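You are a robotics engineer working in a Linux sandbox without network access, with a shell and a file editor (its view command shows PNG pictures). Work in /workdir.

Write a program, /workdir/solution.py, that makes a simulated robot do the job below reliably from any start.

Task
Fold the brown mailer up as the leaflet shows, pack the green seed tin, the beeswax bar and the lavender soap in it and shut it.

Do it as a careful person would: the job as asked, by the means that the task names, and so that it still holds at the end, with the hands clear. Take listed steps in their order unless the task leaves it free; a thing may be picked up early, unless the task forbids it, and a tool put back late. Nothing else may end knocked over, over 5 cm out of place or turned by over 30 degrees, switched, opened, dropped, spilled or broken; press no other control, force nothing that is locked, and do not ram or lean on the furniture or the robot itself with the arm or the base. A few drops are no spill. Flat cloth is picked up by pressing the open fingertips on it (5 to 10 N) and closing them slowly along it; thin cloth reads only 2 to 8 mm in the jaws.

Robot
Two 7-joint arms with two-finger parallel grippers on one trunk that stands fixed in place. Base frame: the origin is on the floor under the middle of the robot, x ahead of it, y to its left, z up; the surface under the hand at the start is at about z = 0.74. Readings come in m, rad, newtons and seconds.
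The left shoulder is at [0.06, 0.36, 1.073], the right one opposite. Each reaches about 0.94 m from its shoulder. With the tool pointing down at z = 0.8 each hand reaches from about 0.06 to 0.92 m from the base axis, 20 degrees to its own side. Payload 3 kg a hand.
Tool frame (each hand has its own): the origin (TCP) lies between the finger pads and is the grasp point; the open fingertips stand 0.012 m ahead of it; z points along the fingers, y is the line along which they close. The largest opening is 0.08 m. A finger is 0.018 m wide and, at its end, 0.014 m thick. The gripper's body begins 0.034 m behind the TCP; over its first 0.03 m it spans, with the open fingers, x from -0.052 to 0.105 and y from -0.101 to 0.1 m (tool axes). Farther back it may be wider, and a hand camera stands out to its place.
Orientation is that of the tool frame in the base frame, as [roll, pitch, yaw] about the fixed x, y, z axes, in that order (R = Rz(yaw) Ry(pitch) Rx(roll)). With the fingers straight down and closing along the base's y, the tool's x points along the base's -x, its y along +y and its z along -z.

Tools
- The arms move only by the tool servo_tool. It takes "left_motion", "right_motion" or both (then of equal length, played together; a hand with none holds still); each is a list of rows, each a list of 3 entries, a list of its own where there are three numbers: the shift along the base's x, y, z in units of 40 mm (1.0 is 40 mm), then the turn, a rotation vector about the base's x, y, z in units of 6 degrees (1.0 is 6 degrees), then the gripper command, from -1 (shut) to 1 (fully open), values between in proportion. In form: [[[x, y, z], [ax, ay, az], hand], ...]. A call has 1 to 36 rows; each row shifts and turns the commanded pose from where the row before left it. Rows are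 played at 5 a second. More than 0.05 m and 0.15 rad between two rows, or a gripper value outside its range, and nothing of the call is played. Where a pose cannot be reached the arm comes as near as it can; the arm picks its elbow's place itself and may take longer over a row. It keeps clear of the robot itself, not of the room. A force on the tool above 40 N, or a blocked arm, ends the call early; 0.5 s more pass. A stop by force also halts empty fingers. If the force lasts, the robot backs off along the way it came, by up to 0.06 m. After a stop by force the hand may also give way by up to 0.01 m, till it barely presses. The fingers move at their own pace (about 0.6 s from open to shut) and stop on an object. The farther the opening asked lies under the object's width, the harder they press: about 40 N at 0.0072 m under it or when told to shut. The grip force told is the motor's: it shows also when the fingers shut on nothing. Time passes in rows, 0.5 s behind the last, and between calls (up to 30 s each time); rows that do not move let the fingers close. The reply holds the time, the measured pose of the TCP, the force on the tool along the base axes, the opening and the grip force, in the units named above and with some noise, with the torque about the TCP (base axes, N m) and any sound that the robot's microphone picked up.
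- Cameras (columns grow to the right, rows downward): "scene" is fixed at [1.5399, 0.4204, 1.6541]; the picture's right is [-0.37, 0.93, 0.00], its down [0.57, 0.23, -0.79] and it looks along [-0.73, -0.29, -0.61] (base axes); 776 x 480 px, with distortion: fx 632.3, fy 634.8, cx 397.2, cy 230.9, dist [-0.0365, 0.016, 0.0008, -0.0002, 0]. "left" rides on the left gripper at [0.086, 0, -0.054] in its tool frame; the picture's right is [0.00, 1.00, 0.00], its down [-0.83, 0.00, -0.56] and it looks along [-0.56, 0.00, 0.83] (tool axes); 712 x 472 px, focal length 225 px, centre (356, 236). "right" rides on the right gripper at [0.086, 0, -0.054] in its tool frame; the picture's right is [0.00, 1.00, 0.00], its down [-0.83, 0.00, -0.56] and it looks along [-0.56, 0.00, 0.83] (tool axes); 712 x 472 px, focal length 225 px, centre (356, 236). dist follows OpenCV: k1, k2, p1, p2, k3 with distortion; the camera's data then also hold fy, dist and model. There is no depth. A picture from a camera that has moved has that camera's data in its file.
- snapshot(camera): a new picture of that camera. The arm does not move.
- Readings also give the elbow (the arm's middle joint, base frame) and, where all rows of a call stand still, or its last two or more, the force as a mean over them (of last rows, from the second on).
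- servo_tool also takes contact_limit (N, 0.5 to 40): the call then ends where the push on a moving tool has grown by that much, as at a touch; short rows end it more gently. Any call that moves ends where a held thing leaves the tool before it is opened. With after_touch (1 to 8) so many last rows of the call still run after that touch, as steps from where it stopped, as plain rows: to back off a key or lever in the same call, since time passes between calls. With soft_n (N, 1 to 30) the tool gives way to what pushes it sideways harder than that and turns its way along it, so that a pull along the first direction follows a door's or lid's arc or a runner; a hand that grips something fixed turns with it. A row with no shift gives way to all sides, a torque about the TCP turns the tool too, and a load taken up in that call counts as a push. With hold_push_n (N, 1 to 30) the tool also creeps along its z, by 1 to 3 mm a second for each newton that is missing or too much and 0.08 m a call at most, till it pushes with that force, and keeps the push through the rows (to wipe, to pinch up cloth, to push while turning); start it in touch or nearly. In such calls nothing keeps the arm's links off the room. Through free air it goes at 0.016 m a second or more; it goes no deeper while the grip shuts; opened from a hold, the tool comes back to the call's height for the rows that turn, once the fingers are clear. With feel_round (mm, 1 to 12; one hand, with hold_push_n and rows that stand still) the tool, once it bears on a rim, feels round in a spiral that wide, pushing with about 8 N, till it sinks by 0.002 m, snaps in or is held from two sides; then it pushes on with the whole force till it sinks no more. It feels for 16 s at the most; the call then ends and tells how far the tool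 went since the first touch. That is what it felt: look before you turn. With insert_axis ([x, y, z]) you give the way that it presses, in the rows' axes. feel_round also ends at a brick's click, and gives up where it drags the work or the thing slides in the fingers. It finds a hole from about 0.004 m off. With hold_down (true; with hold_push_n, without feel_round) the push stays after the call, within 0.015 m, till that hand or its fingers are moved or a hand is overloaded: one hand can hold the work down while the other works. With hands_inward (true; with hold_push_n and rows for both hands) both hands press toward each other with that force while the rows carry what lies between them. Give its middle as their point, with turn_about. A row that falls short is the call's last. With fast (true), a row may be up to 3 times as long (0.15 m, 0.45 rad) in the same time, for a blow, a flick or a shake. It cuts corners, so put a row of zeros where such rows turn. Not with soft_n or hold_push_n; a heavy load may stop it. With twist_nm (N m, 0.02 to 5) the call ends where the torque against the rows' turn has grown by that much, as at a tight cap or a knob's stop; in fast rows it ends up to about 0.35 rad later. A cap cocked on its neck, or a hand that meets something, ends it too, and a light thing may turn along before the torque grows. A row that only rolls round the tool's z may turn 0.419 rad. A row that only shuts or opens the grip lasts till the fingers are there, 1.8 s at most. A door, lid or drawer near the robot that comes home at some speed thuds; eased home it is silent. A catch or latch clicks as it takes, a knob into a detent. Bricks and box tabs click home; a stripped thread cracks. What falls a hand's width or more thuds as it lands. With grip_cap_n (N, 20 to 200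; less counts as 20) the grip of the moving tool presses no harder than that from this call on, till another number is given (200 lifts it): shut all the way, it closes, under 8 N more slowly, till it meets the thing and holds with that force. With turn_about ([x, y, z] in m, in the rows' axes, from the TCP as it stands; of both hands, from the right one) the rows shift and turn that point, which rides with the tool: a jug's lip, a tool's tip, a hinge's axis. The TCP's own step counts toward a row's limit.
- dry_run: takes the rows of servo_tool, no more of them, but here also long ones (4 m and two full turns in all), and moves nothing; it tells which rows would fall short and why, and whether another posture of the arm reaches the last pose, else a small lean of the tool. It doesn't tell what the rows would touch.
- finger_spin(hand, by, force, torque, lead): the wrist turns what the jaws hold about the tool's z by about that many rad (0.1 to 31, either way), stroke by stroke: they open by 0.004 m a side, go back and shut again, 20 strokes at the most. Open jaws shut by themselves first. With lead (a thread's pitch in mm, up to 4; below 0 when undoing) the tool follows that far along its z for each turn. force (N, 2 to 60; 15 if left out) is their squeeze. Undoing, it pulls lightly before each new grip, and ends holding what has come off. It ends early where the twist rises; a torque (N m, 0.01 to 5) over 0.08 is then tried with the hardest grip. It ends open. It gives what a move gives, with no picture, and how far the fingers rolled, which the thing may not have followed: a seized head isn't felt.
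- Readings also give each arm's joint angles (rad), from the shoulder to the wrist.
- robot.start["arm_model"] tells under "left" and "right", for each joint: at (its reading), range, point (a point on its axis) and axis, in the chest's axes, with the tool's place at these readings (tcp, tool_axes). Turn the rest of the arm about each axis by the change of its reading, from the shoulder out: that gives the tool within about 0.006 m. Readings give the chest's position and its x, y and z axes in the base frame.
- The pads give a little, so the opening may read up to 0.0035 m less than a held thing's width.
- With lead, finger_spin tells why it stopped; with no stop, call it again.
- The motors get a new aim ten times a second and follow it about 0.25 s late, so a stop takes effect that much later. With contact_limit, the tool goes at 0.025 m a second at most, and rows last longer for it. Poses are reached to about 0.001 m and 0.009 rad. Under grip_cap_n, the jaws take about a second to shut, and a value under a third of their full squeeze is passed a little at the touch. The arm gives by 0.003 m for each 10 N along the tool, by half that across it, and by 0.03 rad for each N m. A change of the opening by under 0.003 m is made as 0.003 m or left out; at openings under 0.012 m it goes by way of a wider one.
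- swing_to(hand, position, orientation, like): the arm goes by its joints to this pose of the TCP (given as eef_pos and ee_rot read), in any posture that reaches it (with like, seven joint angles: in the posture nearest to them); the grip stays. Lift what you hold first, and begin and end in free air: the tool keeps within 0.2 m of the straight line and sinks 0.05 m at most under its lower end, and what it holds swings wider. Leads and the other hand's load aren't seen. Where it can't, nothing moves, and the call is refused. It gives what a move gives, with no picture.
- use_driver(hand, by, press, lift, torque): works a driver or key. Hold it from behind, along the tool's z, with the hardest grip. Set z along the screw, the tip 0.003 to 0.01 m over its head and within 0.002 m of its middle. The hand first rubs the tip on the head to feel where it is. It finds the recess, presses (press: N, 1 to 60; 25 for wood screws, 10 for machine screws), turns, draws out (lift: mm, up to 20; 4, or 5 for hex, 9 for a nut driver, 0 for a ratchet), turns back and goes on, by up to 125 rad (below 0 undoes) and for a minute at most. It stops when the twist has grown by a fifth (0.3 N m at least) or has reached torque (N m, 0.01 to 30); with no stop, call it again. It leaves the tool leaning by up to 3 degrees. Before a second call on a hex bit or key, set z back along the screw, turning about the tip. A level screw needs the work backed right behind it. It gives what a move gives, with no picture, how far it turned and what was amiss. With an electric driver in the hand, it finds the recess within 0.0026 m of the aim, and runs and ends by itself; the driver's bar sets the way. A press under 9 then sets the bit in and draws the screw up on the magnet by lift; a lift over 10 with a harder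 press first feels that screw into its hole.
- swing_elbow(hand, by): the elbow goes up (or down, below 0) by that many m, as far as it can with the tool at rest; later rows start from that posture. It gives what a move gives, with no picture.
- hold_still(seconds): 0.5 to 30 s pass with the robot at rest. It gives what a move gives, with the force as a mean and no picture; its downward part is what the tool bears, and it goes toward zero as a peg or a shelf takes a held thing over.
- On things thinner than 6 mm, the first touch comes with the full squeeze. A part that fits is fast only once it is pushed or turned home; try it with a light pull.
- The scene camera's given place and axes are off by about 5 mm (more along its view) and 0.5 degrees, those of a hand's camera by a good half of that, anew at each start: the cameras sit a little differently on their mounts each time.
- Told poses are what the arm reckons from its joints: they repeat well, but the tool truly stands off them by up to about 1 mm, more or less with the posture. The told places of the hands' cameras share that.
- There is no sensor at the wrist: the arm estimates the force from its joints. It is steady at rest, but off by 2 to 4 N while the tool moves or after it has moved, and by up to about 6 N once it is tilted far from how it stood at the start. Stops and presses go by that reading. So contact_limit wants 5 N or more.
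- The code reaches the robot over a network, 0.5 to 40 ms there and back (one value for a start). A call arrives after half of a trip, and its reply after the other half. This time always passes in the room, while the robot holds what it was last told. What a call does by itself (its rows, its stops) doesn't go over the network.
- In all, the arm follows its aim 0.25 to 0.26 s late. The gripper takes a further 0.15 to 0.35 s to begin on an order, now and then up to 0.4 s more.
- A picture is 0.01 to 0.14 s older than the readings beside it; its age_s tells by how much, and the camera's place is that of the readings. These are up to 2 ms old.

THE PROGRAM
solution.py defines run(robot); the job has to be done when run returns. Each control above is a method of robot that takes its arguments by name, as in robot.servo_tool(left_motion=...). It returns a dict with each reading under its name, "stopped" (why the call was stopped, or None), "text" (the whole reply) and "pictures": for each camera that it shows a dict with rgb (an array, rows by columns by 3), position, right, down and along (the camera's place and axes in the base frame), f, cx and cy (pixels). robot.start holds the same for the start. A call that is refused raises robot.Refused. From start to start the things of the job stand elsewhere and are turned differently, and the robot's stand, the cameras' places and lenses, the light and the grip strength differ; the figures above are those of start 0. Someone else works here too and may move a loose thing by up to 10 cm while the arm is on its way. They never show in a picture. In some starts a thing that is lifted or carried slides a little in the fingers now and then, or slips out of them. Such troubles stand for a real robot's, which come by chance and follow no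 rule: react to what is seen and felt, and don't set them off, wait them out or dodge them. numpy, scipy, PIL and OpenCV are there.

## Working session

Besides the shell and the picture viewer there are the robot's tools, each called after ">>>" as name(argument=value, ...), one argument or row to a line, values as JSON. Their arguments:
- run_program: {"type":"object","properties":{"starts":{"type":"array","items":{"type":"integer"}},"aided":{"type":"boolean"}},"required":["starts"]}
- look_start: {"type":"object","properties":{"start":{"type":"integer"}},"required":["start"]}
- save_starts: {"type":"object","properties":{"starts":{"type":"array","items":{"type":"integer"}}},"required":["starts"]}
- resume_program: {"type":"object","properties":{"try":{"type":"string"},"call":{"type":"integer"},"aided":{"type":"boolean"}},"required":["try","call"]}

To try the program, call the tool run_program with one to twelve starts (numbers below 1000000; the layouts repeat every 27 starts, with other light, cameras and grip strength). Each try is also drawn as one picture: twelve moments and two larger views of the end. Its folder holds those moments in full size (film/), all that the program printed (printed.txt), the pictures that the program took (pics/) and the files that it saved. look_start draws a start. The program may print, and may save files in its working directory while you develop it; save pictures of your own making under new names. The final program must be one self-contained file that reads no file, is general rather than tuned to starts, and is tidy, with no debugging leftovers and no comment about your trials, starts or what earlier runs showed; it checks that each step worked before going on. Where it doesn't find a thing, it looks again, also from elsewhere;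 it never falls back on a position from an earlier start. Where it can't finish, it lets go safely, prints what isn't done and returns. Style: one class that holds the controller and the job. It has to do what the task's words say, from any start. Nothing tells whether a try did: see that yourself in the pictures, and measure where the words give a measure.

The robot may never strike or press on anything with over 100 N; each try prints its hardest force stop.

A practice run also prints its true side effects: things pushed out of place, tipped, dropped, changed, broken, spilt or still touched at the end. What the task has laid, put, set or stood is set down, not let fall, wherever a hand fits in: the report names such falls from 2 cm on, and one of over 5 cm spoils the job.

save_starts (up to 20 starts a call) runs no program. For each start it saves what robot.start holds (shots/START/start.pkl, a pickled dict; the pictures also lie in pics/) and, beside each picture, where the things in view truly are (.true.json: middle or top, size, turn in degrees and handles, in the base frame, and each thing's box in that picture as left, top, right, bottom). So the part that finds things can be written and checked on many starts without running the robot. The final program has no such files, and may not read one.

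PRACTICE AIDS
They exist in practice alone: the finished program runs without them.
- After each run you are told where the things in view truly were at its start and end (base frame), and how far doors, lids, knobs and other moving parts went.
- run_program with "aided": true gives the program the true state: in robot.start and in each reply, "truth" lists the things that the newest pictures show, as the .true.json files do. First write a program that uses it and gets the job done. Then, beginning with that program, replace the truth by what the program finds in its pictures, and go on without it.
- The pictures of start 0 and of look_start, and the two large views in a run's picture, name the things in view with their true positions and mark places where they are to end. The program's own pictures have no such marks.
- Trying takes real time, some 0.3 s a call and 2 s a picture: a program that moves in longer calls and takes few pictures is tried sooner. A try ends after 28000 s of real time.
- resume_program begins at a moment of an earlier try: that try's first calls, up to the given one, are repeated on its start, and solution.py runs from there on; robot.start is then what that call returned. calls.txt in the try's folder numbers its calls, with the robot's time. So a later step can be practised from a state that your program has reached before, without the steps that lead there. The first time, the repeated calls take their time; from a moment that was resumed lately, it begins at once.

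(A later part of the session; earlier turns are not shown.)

```bash
cd /workdir && cat runs/046_start14/log.txt | head -30 | cut -c1-170; grep -n "" runs/036_start14/calls.txt | sed -n '45,47p;83p' ; python - <<'E'
import pickle
s=pickle.load(open('shots/14/start.pkl','rb')); print([k for k in s]); print(s['arm_model']['left']); print({k:v for k,v in s['pictures']['scene'].items() if k!='rgb'})
E
```

```text
    off [0.585, -0.009, 0.741] 0.0 0 bw=138.3 fw=61.8 lbe=-5.6 lfe=-10.9 llw=0.4 low=4.1 lid=-37.4 rbe=-5.1 rfe=-10.6 rlw=0.6 tf=0.3
    out [0.585, -0.009, 0.741] 0.0 0 bw=141.5 fw=61.7 lbe=-11.0 lfe=-10.9 llw=0.4 low=4.1 lid=-16.9 rbe=-11.0 rfe=-10.6 rlw=0.6 tf=-0.3
148 [ 1.4 27.3 37.8] F[2.3 3.5 6.1] 141.2 -16.8 61.7 -10.9 -11.4 c[ 0. -2.]
152 [ 1.5 25.9 37.1] F[-0.8  6.2 11.2] 143.4 -16.8 61.7 -10.9 -13.6 c[ 0. -2.]
156 [ 1.4 24.6 36.7] F[ 0.3  5.3 14.7] 144.7 -16.7 61.7 -10.9 -16.9 c[ 0. -2.]
160 [ 1.9 22.2 35.8] F[-2.4  6.8 19.4] 146.5 -16.6 61.6 -10.9 -20.6 c[ 1. -4.]
    held [0.586, -0.012, 0.741] 0.0 0 bw=148.5 fw=61.6 lbe=-29.3 lfe=-10.9 llw=0.4 low=4.1 lid=-16.6 rbe=-29.3 rfe=-10.6 rlw=0.6 tf=-0.3
    eased [0.586, -0.017, 0.742] 0.0 0 bw=121.7 fw=61.5 lbe=-13.9 lfe=-10.9 llw=0.4 low=5.4 lid=-15.5 rbe=-13.9 rfe=-10.6 rlw=0.6 tf=-0.3
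70 [ 0.9 35.9 42. ] F[-0.2  1.7  1.6] 121.4 -15.5 83.9 -10.9 -13.9 c[  1. -10.] [  0.6 -82.9  50.3] F[ 0.3 -0.8 -1.5]  c[  1. -10.]
90 [ 0.9 36.1 41.9] F[-0.4  2.2  2. ] 122.7 -15.5 101.5 -10.9 -13.9 c[  1. -10.] [  1.1 -67.6  53.6] F[-1.5 -3.3 -0.9]  c[  1. -10.]
110 [ 0.1 35.9 41.8] F[-0.2  3.2  1.8] 129.4 -15.5 114.0 -10.9 -13.9 c[ 0. -4.] [  1.  -51.9  50.9] F[-1.2 -4.8  0.6]  c[ 0. -4.]
125 [ 0.3 35.9 41.8] F[0.  3.1 2. ] 135.5 -15.3 119.1 -10.9 -13.9 c[0. 5.] [  1.  -40.4  45.5] F[-2.9 -1.9  1.7]  c[0. 5.]
135 [ 0.1 35.8 41.9] F[-0.4  3.   2.3] 135.4 -16.1 127.9 -10.9 -13.9 c[0. 6.] [  0.7 -34.   41.6] F[-1.8 -2.2  3.2]  c[0. 6.]
143 [ 0.1 36.  42.2] F[0. 2. 3.] 135.0 -18.4 135.7 -10.9 -13.9 c[0. 5.] [  0.4 -29.6  37.6] F[-1.3 -1.5  3.3]  c[0. 5.]
149 [ 0.2 36.2 42.3] F[0.6 1.4 4.3] 134.8 -21.7 141.4 -12.2 -13.9 c[0. 6.] [  1.  -26.6  34.7] F[-0.2 -2.   6.9]  c[0. 6.]
154 [ 0.3 36.6 42.5] F[0.8 2.1 4. ] 134.4 -23.1 143.9 -15.8 -13.9 c[0. 6.] [  0.9 -25.2  33.3] F[-2.4 -4.7 10.4]  c[0. 6.]
    held [0.585, -0.002, 0.741] 0.0 0 bw=134.4 fw=144.7 lbe=-13.9 lfe=-19.9 llw=0.4 low=6.1 lid=-23.1 rbe=-13.9 rfe=-19.9 rlw=0.6 row=0.6 tf=-0.3
    released [0.584, 0.001, 0.745] 0.0 4 bw=85.2 fw=86.1 lbe=-13.9 lfe=-10.8 llw=0.4 low=6.1 lid=-16.5 rbe=-13.9 rfe=-10.8 rlw=0.6 row=0.5 tf=-0.3
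    grip [0.584, 0.002, 0.745] 0.0 4 bw=84.0 fw=82.3 lbe=-13.9 lfe=-10.8 llw=0.4 low=3.3 lwt=2.6 lid=-16.5 rbe=-13.9 rfe=-10.8 rlw=0.6 row=0.5 tf=-0.3
    free [0.511, -0.116, 0.812] -86.0 68 bw=76.0 fw=70.0 lbe=-5.2 lfe=-10.7 llw=0.4 low=0.5 lwt=1.3 lid=-14.5 rbe=-11.1 rfe=-10.8 riw=0.4 rlw=0.5 row=2.1 rwt=0.5 tf=-0.3
EARS 27
    grip [0.538, -0.112, 0.741] -95.0 0 bw=76.5 fw=86.1 lbe=-5.9 lfe=-7.8 liw=1.2 llw=0.4 low=0.4 lwt=1.0 lid=-14.7 rbe=-9.7 rfe=-10.8 riw=0.5 rlw=0.5 row=0.5 rwt=0.7 tf=
  stopped: 32 stopped in row 7 (right hand): the force on the tool passed its limit at 40 N ; the commanded pose is now the measured one
     [0.538, -0.112, 0.741] -95.0 0 bw=76.5 fw=86.1 lbe=-8.4 lfe=-7.8 liw=1.2 llw=0.4 low=0.4 lwt=1.0 lid=-14.7 rbe=-9.7 rfe=-10.8 riw=0.5 rlw=0.5 row=0.5 rwt=0.7 tf=-0.3
ABORT
45:45 91.6 s servo_tool
46:46 92.9 s servo_tool
47:47 94.2 s servo_tool
83:83 157.5 s servo_tool
['stopped', 'text', 'clock', 'left_eef_pos', 'left_ee_rot', 'left_wrist_force', 'left_torque', 'left_finger_gap', 'left_grip_force', 'left_joint angles', 'left_elbow', 'right_eef_pos', 'right_ee_rot', 'right_wrist_force', 'right_torque', 'right_finger_gap', 'right_grip_force', 'right_joint angles', 'right_elbow', 'chest position', 'chest axes', 'pictures', 'arm_model']
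{'at': [0.08744, 0.23736, 0.08814, 2.00503, -0.02618, 0.90076, 0.19094], 'range': [[-2.86234, 2.86234], [-1.72788, 1.72788], [-2.86234, 2.86234], [0.10472, 3.03687], [-2.86234, 2.86234], [-0.57596, 3.12414], [-3.64774, 2.07694]], 'point': [[0.06, 0.36, 0.0], [0.06, 0.36, 0.0], [0.134, 0.3535, 0.3071], [0.213, 0.3393, 0.2878], [0.5591, 0.2751, 0.1138], [0.5591, 0.2751, 0.1138], [0.6455, 0.2585, 0.0067]], 'axis': [[0.0, 0.0, -1.0], [0.0874, 0.9962, 0.0], [-0.2343, 0.0205, -0.972], [0.1723, 0.9848, -0.0207], [-0.7694, 0.1477, 0.6215], [0.1884, 0.9821, -0.0002], [0.0007, 0.0001, 1.0]], 'slides': [False, False, False, False, False, False, False], 'tcp': [0.6454, 0.2585, -0.0933], 'tool_axes': [[-1.0, -0.0015, 0.0007], [-0.0015, 1.0, -0.0001], [-0.0007, -0.0001, -1.0]]}
{'position': array([1.2067, 0.347 , 1.4721]), 'right': array([-0.5978,  0.8017,  0.    ]), 'down': array([ 0.5371,  0.4005, -0.7423]), 'along': array([-0.5951, -0.4438, -0.67  ]), 'f': 540.5, 'cx': 397.2, 'cy': 230.9, 'fy': 542.6, 'dist': array([-0.0365,  0.016 ,  0.0008, -0.0002,  0.    ]), 'model': 'radial', 'age_s': 0.129}
```

```bash
cd /workdir && ls && wc -l *.py
```

```text
__pycache__
arm.py
card.py
exp_all.py
exp_close.py
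exp_close2.py
exp_ears.py
exp_pack.py
exp_side2.py
exp_sides.py
exp_tuck.py
exp_walls.py
exp_wings.py
geo.py
last.sh
lib.py
ov.py
pics
rect.py
runs
shots
solution.py
start0
t.py
tab.py
tab2.py
   60 arm.py
   53 card.py
  102 exp_all.py
   28 exp_close.py
   35 exp_close2.py
   31 exp_ears.py
   46 exp_pack.py
   40 exp_side2.py
   47 exp_sides.py
   33 exp_tuck.py
   25 exp_walls.py
   35 exp_wings.py
   17 geo.py
  156 lib.py
    9 ov.py
   17 rect.py
   35 solution.py
   24 t.py
   11 tab.py
   10 tab2.py
  814 total
```

```bash
cd /workdir && cat lib.py
```

```text
import numpy as np, json, time, builtins
from scipy.spatial.transform import Rotation as Rot
from PIL import Image
import arm
np.set_printoptions(precision=4,suppress=True,linewidth=200)
def log(*a):
    with open('log.txt','a') as f: builtins.print(*a,file=f)
def rv(v): return Rot.from_rotvec(v).as_matrix()
def Rz(a): return rv([0,0,a])
def unit(v): v=np.asarray(v,float); return v/np.linalg.norm(v)
def frame(z,x):
    z=unit(z); x=unit(np.asarray(x,float)-z*np.dot(x,z)); return np.column_stack([x,np.cross(z,x),z])
rad=np.radians
sin=lambda d:np.sin(rad(d))
cos=lambda d:np.cos(rad(d))
class Abort(Exception): pass
def guarded(f):
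    def run(robot):
        try: f(robot)
        except Abort: log('ABORT')
    return run
class X:
    def __init__(s,robot):
        s.r=robot; s.bad=False; s.T={}; s.g={}; s.cmd={}; s.n=0; s.take(robot.start); s.n=0
        for h in('left','right'):
            s.g[h]=float(np.clip(s.last[h+'_finger_gap']/0.04-1,-1,1)) if s.last[h+'_grip_force']<3 else -1
            s.sync(h)
        s.c,s.B=s.box() if s.T else (None,None)
    def sync(s,h): s.cmd[h]=(s.pos(h),s.rot(h))
    def take(s,o):
        if 'left_eef_pos' in o: s.last=o; 
        s.n+=1
        if 'left_eef_pos' in o:
            with open('joints.txt','a') as f: f.write(json.dumps([o[h+k] for h in('left','right') for k in('_eef_pos','_ee_rot','_joint angles')])+'\n')
        for t in o.get('truth',[]) or []: s.T[t['name']]=t
        for l in o.get('text','').split('\n'):
            if 'sound' in l or 'microph' in l or 'heard' in l: log('  SOUND',s.n,l)
        return o
    def pos(s,h): return np.array(s.last[h+'_eef_pos'])
    def rot(s,h): return Rot.from_euler('xyz',s.last[h+'_ee_rot']).as_matrix()
    def rows(s,h,way,step,turn):
        p,R=s.cmd[h]; out=[]
        for w in way:
            q,Q=np.asarray(w[0],float),w[1]; g=w[2] if len(w)>2 else s.g[h]; s.g[h]=g
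            v=Rot.from_matrix(Q@R.T).as_rotvec()
            n=int(max(1,np.ceil(np.linalg.norm(q-p)/step),np.ceil(np.linalg.norm(v)/turn)))
            out+=[[((q-p)/n/0.04).tolist(),(np.degrees(v)/n/6).tolist(),g]]*n
            p,R=q,Q
        s.cmd[h]=(p,R)
        return out
    def go(s,left=None,right=None,step=0.03,turn=0.12,ok=False,again=0,**kw):
        c0=dict(s.cmd)
        M={h:s.rows(h,w,step,turn) for h,w in(('left',left),('right',right)) if w}
        s.check(c0,M)
        n=max(map(len,M.values()))
        for h in M: M[h]+=[[[0,0,0],[0,0,0],s.g[h]]]*(n-len(M[h]))
        for i in range(0,n,36):
            o=s.take(s.r.servo_tool(**{h+'_motion':M[h][i:i+36] for h in M},**kw))
            if o['stopped'] and 'left the tool' in o['stopped'] and again<4:
                log('  (left the tool)',s.n)
                goal={h:[(*s.cmd[h],s.g[h])] for h in M}
                for h in M: s.sync(h)
                return s.go(**goal,step=step,turn=turn,ok=ok,again=again+1,**kw)
            if o['stopped']:
                if 'as much as was asked' not in o['stopped']:
                    log('  stopped:',s.n,o['stopped'][:190].replace('(the readings are from after the stop)','')); s.angles()
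                    if not ok: raise Abort()
                for h in M: s.sync(h)
                break
        for h in M:
            e=np.linalg.norm(s.pos(h)-s.cmd[h][0])
            if e>0.012 and not ok: s.bad=True
            if e>0.012: log('  short',s.n,h,(s.pos(h)-s.cmd[h][0])*1000, [l for l in o['text'].split('\n') if ':' not in l or 'reach' in l or 'short' in l or 'note' in l])
        if s.bad: raise Abort()
        return o
    def check(s,c,M):
        r={h:np.array(s.last[h+'_joint angles']) for h in c}; n=max(map(len,M.values())); worst=(9,); acc=0
        for i in range(n):
            for h in M:
                if i<len(M[h]):
                    d,a=np.array(M[h][i][0])*.04,rad(np.array(M[h][i][1])*6); c[h]=(c[h][0]+d,rv(a)@c[h][1]); acc+=np.linalg.norm(d)+.2*np.linalg.norm(a)
            if acc>.04 or i==n-1:
                acc=0
                for h in M: r[h],e=arm.ik(h,*c[h],r[h],it=8)
                worst=min(worst,arm.clear(*[arm.cloud(h,r[h],(s.g[h]+1)*.04) for h in r])+(i,))
        if worst[0]<0.005: log('  CLEARANCE',s.n+1,round(worst[0]*1000),worst[1:])
        if worst[0]<-0.012: raise Abort()
    def mv(s,h,*way,**kw): return s.go(**{h:list(way)},**kw)
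    def grip(s,h,g): return s.mv(h,(*s.cmd[h],g))
    def snap(s,c): return s.take(s.r.snapshot(camera=c))['pictures'][c]
    def box(s):
        m=s.T['brown mailer']; return np.array([*m['centre'][:2],0.74]),Rz(rad(m['yaw']))
    def P(s,a,b,z): return s.c+s.B@np.array([a,b,z])/1000
    def loc(s,p): return np.round(s.B.T@(np.asarray(p)-s.c)*1000,1)
    def angles(s,tag=''):
        ab=lambda n:''.join(w[0] for w in n.split()[2:]) if len(n.split())>3 else n.split()[2]
        m=s.T['brown mailer']
        log('   ',tag,m['centre'],m['yaw'],m['tilt'],' '.join(f"{ab(n)}={t['now']:.1f}" for n,t in sorted(s.T.items()) if 'now' in t and n.startswith('brown') and abs(t['now'])>0.15))
    def st(s,h,tag=''):
        log(s.n,tag,h[0],s.loc(s.pos(h)),'cmd',s.loc(s.cmd[h][0]),'F',np.round(s.B.T@s.last[h+'_wrist_force'],1),'gap',s.last[h+'_finger_gap'],'t',s.last['clock'])
    def brief(s,h,*names):
        return f"{s.loc(s.pos(h))} F{np.round(s.B.T@s.last[h+'_wrist_force'],1)} "+' '.join(f"{s.T.get('brown mailer '+n,{}).get('now',np.nan):.1f}" for n in names)+f" c{s.loc(s.T['brown mailer']['centre'])[:2]}"
    def off(s,h,v=(0,0,0.02)):
        s.sync(h); s.go(**{h:[(s.pos(h)+v,s.rot(h))]},ok=True); s.sync(h)
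    def reloc(s): s.c,s.B=s.box()

def tool(B,cam,ly=0,lx=0):
    """fingers down, camera toward angle cam (deg in mailer frame), top leaning ly toward +y, lx toward +x"""
    return B@rv([0,rad(lx),0])@rv([rad(-ly),0,0])@frame([0,0,-1],[cos(cam),sin(cam),0])

def ang(x,n): return x.T['brown mailer '+n]['now']
def wall(x,s,th,r,R,u=0,w=10,lean=0):
    """TCP pose with the fingertip's edge on the outer face of the wall at y=s*51.5"""
    ed=R@[0,0,.0126]+x.B@[0,-s*cos(lean),sin(lean)]*w/1000
    return (x.P(u,s*(51.5+r*cos(th)+1.5*sin(th)),1.5+r*sin(th)-1.5*cos(th))-ed,R)
def tip(x,p,R,*g): return (x.P(*p)-R@[0,0,.0126],R,*g)
def hold(x,h,p,R,n=25,up=70):
    q=tip(x,(p[0],p[1],11),R)[0]
    x.go(**{h:[(q+[0,0,up/1000],R),(q,R)]},step=.015)
    x.go(**{h:[x.cmd[h]]*4},hold_push_n=8,hold_down=True)
    if n>8: x.go(**{h:[x.cmd[h]]*4},hold_push_n=n,hold_down=True)
    pass; x.st(h,'hold'); x.reloc()

def touch(x,h,goal,n=5):
    o=x.go(**{h:[goal]},step=.0015,contact_limit=n,ok=True); x.sync(h); return o['stopped'] is not None

def ear(x,side,s,th,r,z,R,wa=85):
    up=np.array([0,s*cos(wa),sin(wa)]); inn=np.array([0,-s*sin(wa),cos(wa)]); out=np.array([side,0,0.])
    d=out*cos(th)+inn*sin(th); n=out*sin(th)-inn*cos(th); L=x.B.T@R
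    w=12*abs(n@L[:,1])+9.6*abs(n@L[:,0])
    return tip(x,np.array([side*90,s*51.5,1.5])+up*z+r*d+n*(1.5+w),R)

def chain(al,be,d):
    e=al+be; u=lambda a:np.array([cos(a),sin(a)])
    return np.array([93.3,1.5])+58*u(al)+6.9*u(al+be/2)+d*u(e)+1.5*u(e-90)
def tilt(x,side,t,pose):
    Q=x.B@rv([0,-side*rad(t),0])@x.B.T; o=x.P(-side*93,0,0)
    return (o+Q@(pose[0]-o),Q@pose[1],*pose[2:])
def flap(x,side,al,be,d,lam,m=0,t=0,y=0,g=0,out=0):
    c=chain(al,be,d); c=np.array([[cos(t),-sin(t)],[sin(t),cos(t)]])@(c+[93,0])-[93,0]
    c=c+m*np.array([-sin(lam),-cos(lam)])-(12+g/2)*np.array([-cos(lam),sin(lam)])
    return tip(x,(side*(c[0]+out),y,c[1]),tool(x.B,-90,0,side*lam),g/40-1)
def straddle(x,side,u,z,g,lam,cmdg=None):
    return tip(x,(side*(u-g/2*cos(lam)),0,z+g/2*sin(lam)),tool(x.B,-90,0,side*lam),(g if cmdg is None else cmdg)/40-1)

def lidf(ph):
    ph=ph-1.5; return np.array([0,53,59.5]),np.array([0,-sin(ph),cos(ph)]),np.array([0,-cos(ph),-sin(ph)])
def against(x,pt,n,R,g=0):
    """fingertip touching the plane through pt with outward normal n; the touching corner region at pt"""
    L=x.B.T@R; c=np.array([9.6*np.tanh(4*n@L[:,0]),(12+g/2)*np.tanh(4*n@L[:,1]),0])
    t=pt+L@c; t=t+n*(1.5+9.6*abs(n@L[:,0])+(12+g/2)*abs(n@L[:,1])-n@(L@c))
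    return tip(x,t,R)
def wing(x,side,th,s,r,ph,psi,lean=42,out=0):
    H,u,f=lidf(ph); ex=np.array([side,0,0.]); d=ex*cos(th)+f*sin(th); n=ex*sin(th)-f*cos(th)
    R=x.B@Rz(rad(psi*side))@tool(np.eye(3),90-90*side,0,lean*side)
    return against(x,H+ex*(82+out)+u*s+d*r,n,R)
```

```bash
cd /workdir && cat arm.py card.py
```

```text
"""dev model: Panda FK/IK, sphere clouds, card panels"""
import numpy as np
from scipy.spatial.transform import Rotation as Rot
DH=[(0,0,0),(0,0,-np.pi/2),(0,.316,np.pi/2),(.0825,0,np.pi/2),(-.0825,.384,-np.pi/2),(0,0,np.pi/2),(.088,0,np.pi/2)]
SG={'left':np.array([-1,1,-1,-1,-1,-1,-1.]),'right':np.array([1,1,1,-1,1,-1,1.])}
OF=np.array([0,0,0,0,0,np.pi,0.])
SH={'left':np.array([.06,.36,1.073]),'right':np.array([.06,-.36,1.073])}
LO=np.array([-2.862,-1.728,-2.862,.105,-2.862,-.576,-3.648]);HI=np.array([2.862,1.728,2.862,3.037,2.862,3.124,2.077])
HOME=np.array([.2,-.1,.1,2.3,0,.9,.3])
def fk(h,r):
    q=SG[h]*r+OF; T=np.eye(4); T[:3,3]=SH[h]; out=[]
    for (a,d,al),t in zip(DH,q):
        c,s,ca,sa=np.cos(t),np.sin(t),np.cos(al),np.sin(al)
        T=T@np.array([[c,-s,0,a],[s*ca,c*ca,-sa,-sa*d],[s*sa,c*sa,ca,ca*d],[0,0,0,1]]); out.append(T)
    out.append(T@np.array([[-1,0,0,0],[0,-1,0,0],[0,0,1,.207],[0,0,0,1.]])); return out
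def ik(h,p,R,r=None,it=40,pull=.05):
    r=HOME.copy() if r is None else np.array(r,float)
    for i in range(it):
        F=fk(h,r); e=np.r_[p-F[7][:3,3],.2*Rot.from_matrix(R@F[7][:3,:3].T).as_rotvec()]
        if i>2 and np.linalg.norm(e)<2e-4: break
        J=np.array([np.r_[np.cross(T[:3,2],F[7][:3,3]-T[:3,3]),.2*T[:3,2]]*s for T,s in zip(F,SG[h])]).T
        Ji=J.T@np.linalg.inv(J@J.T+1e-4*np.eye(6)); e*=min(1,.08/np.linalg.norm(e))
        r=np.clip(r+Ji@e+((np.eye(7)-Ji@J)@(HOME-r)*pull*[1,1,1,1,1,1,0] if i<3 else 0),LO,HI)
    F=fk(h,r); return r,np.linalg.norm(np.r_[p-F[7][:3,3],.2*Rot.from_matrix(R@F[7][:3,:3].T).as_rotvec()])
def cap(a,b,r,n): return [(*(np.array(a)+(np.array(b)-np.array(a))*t),r) for t in np.linspace(0,1,n)]
LINK={1:cap((0,0,-.06),(0,0,.06),.065,3),2:cap((0,0,-.22),(0,0,-.05),.062,4),3:cap((0,0,-.06),(0,0,.06),.062,3),
      4:cap((0,0,-.31),(0,0,-.21),.06,3)+cap((0,.07,-.2),(0,.085,-.05),.035,4)+[(0,.075,0,.052)],5:cap((0,0,-.01),(0,0,.015),.05,2)+[(.045,.02,0,.052)],6:cap((0,0,-.045),(0,0,.07),.045,4)}
def hand(gap=0):
    o=[]
    for y in np.linspace(-.085,.085,9):
        for z in(-.05,-.07,-.09,-.108): 
            for x in(-.016,.016): o.append((x,y,z,.016))
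    for y in(-.009,.009):
        for z in(-.048,-.072): o.append((-.044,y,z,.008))
    o+=[(.095,0,-.067,.021),(.06,0,-.085,.012),(.04,0,-.095,.012)]
    for s in(-1,1):
        for z,r in((.005,.008),(-.008,.0095),(-.022,.012)): o.append((0,s*(gap/2+r*.9),z,r))
    return o
def cloud(h,r,gap=0):
    F=fk(h,r); o=[]
    for i,S in list(LINK.items())+[(7,hand(gap))]:
        S=np.array(S)
        if h=='left' and i in(4,5): S=S*([1,-1,1,1] if i==4 else [1,1,-1,1])
        o.append(np.c_[S[:,:3]@F[i][:3,:3].T+F[i][:3,3],S[:,3],np.full(len(S),i)])
    return np.vstack(o)
def clear(A,B):
    d=np.linalg.norm(A[:,None,:3]-B[None,:,:3],axis=2)-A[:,None,3]-B[None,:,3]
    i,j=np.unravel_index(d.argmin(),d.shape); return d[i,j],int(A[i,4]),int(B[j,4])
if __name__=='__main__':
    import json,glob
    np.set_printoptions(precision=3,suppress=True,linewidth=200)
    for f in sorted(glob.glob('runs/*/joints.txt')):
        r={}
        for n,l in enumerate(open(f)):
            v=json.loads(l); o=[]
            for h,(p,e,j) in(('left',v[:3]),('right',v[3:])):
                F=fk(h,np.array(j)); R=Rot.from_euler('xyz',e).as_matrix()
                r[h],err=ik(h,np.array(p),R,r.get(h,j))
                o+=[np.round(np.linalg.norm(F[7][:3,3]-p),4),np.round(Rot.from_matrix(R@F[7][:3,:3].T).magnitude(),3),np.round(np.abs(r[h]-j).max(),2)]
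            if n%6==0 or 'start18' in f or n>38 or '020' in f: print(f[5:8],n,*o,clear(cloud('left',np.array(v[2])),cloud('right',np.array(v[5]))))
"""dev model: mailer panels (mm, mailer frame) and hand distance field"""
import numpy as np, cv2
from scipy.spatial.transform import Rotation as Rot
def rv(v): return Rot.from_rotvec(v).as_matrix()
def sym(h): return h+[(-a,b) for a,b in h[::-1]]
def symy(h): return h+[(a,-b) for a,b in h[::-1]]
EAR=[(90,2.7),(133,2.7),(137,6.7),(137,39.3),(112,53.4),(90,55)]
PAN={'base':(None,None,None,sym([(93.3,-51.5),(93.3,51.5)])),
 'fw':('base',(0,-51.5),(0,-1),sym([(90,-51.5),(90,-108.7)])),
 'bw':('base',(0,51.5),(0,1),sym([(90,51.5),(90,109.5)])),
 'lid':('bw',(0,109.5),(0,1),sym([(82,109.5),(82,209.1)])),
 'tuck':('lid',(0,209.1),(0,1),sym([(81,209.1),(81,235),(74,252),(58,260)]))}
for s,n in((1,'R'),(-1,'L')):
    m=lambda P:[(s*a,b) for a,b in P]
    PAN['fe'+n]=('fw',(90*s,0),(s,0),m([(a,-51.5-b) for a,b in EAR]))
    PAN['be'+n]=('bw',(90*s,0),(s,0),m([(a,51.5+b) for a,b in EAR]))
    PAN['ow'+n]=('base',(93.3*s,0),(s,0),m(symy([(93.3,52.7),(151.3,52.7)])))
    PAN['top'+n]=('ow'+n,(151.3*s,0),(s,0),m(symy([(151.3,48.5),(158.2,48.5)])))
    PAN['iw'+n]=('top'+n,(158.2*s,0),(s,0),m(symy([(158.2,48.5),(214.6,45.6),(214.6,10.5),(217.6,10.5)])))
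    PAN['wing'+n]=('lid',(82*s,0),(s,0),m([(82,112.5),(90,114),(98,117),(106,123),(114,131),(123,143),(130.5,155),(130.5,187),(82,202)]))
def poses(A):
    T={}
    for n,(par,h,d,_) in PAN.items():
        if par is None: T[n]=(np.eye(3),np.zeros(3)); continue
        Q=rv(np.cross([*d,0],[0,0,1])*np.radians(A.get(n,0))); h=np.array([*h,1.5]); R,t=T[par]
        T[n]=(R@Q,t+R@(h-Q@h))
    return T
def sample(P,st=5):
    P=np.array(P,float); o=[a+(b-a)*t for a,b in zip(P,np.roll(P,-1,0)) for t in np.linspace(0,1,int(np.linalg.norm(b-a)/3)+1,endpoint=False)]
    o+=[(a,b) for a in np.arange(P[:,0].min(),P[:,0].max(),st) for b in np.arange(P[:,1].min(),P[:,1].max(),st) if cv2.pointPolygonTest(P.astype('f4'),(float(a),float(b)),False)>0]
    return np.c_[np.array(o),np.full(len(o),1.5)]
PTS={n:sample(p[3]) for n,p in PAN.items()}
def rbox(q,c,h,r):
    d=np.abs(q-c)-(np.array(h)-r); return np.linalg.norm(np.maximum(d,0),axis=-1)+np.minimum(d.max(-1),0)-r
def sdf(q,gap=0):
    a=q.copy(); a[:,1]=np.abs(a[:,1])-gap/2; th=np.clip(12+(-6-a[:,2])*.5,12,26); u=a.copy(); u[:,1]-=th/2
    fin=np.maximum(rbox(u*[1,0,1],(0,0,-11),(9.8,99,23.6),2),np.abs(u[:,1])-th/2)
    t=np.clip(((q-[32,0,-100])@[58,0,25])/3989,0,1)[:,None]
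    return {'fin':fin,'body':np.minimum(rbox(q,(0,0,-72),(21,101,38),6),rbox(q,(0,0,-105),(31,40,15),10)),'block':rbox(q,(-41,0,-60),(11,17,20),2),
      'cam':np.minimum(rbox(q,(95,0,-67),(20,16,20),12),np.linalg.norm(q-[32,0,-100]-t*[58,0,25],axis=1)-8),'wrist':rbox(q,(0,0,-180),(46,46,80),40)}
HP=np.array([(x,y,-37) for x in(-28,28) for y in(-98,98)]+[(x,y,-107) for x in(-28,28) for y in(-98,98)]+[(-52,y,z) for y in(-17,17) for z in(-40,-80)]+[(95+20*np.cos(a),y,-67+20*np.sin(a)) for a in np.arange(0,6.2,.78) for y in(-15,15)])
def gaps(p,R,A,gap=0,skip=(),lim=6):
    """list of (mm, hand part, panel) under lim"""
    o=[]
    for n,(Q,t) in poses(A).items():
        for k,d in sdf((PTS[n]@Q.T+t-p)@R,gap).items():
            if d.min()-1.5<lim and (k,n) not in skip: o.append((round(d.min()-1.5),k,n))
    z=(HP@R.T+p)[:,2].min()
    if z<lim: o.append((round(z),'hand','table'))
    return ' '.join(f'{k}/{n}:{d}' for d,k,n in sorted(o))
def tool(cam,ly=0,lx=0):
    c,s=np.cos(np.radians(cam)),np.sin(np.radians(cam))
    return rv(np.radians([-ly,lx,0]))@np.array([[c,s,0],[s,-c,0],[0,0,-1.]])
```

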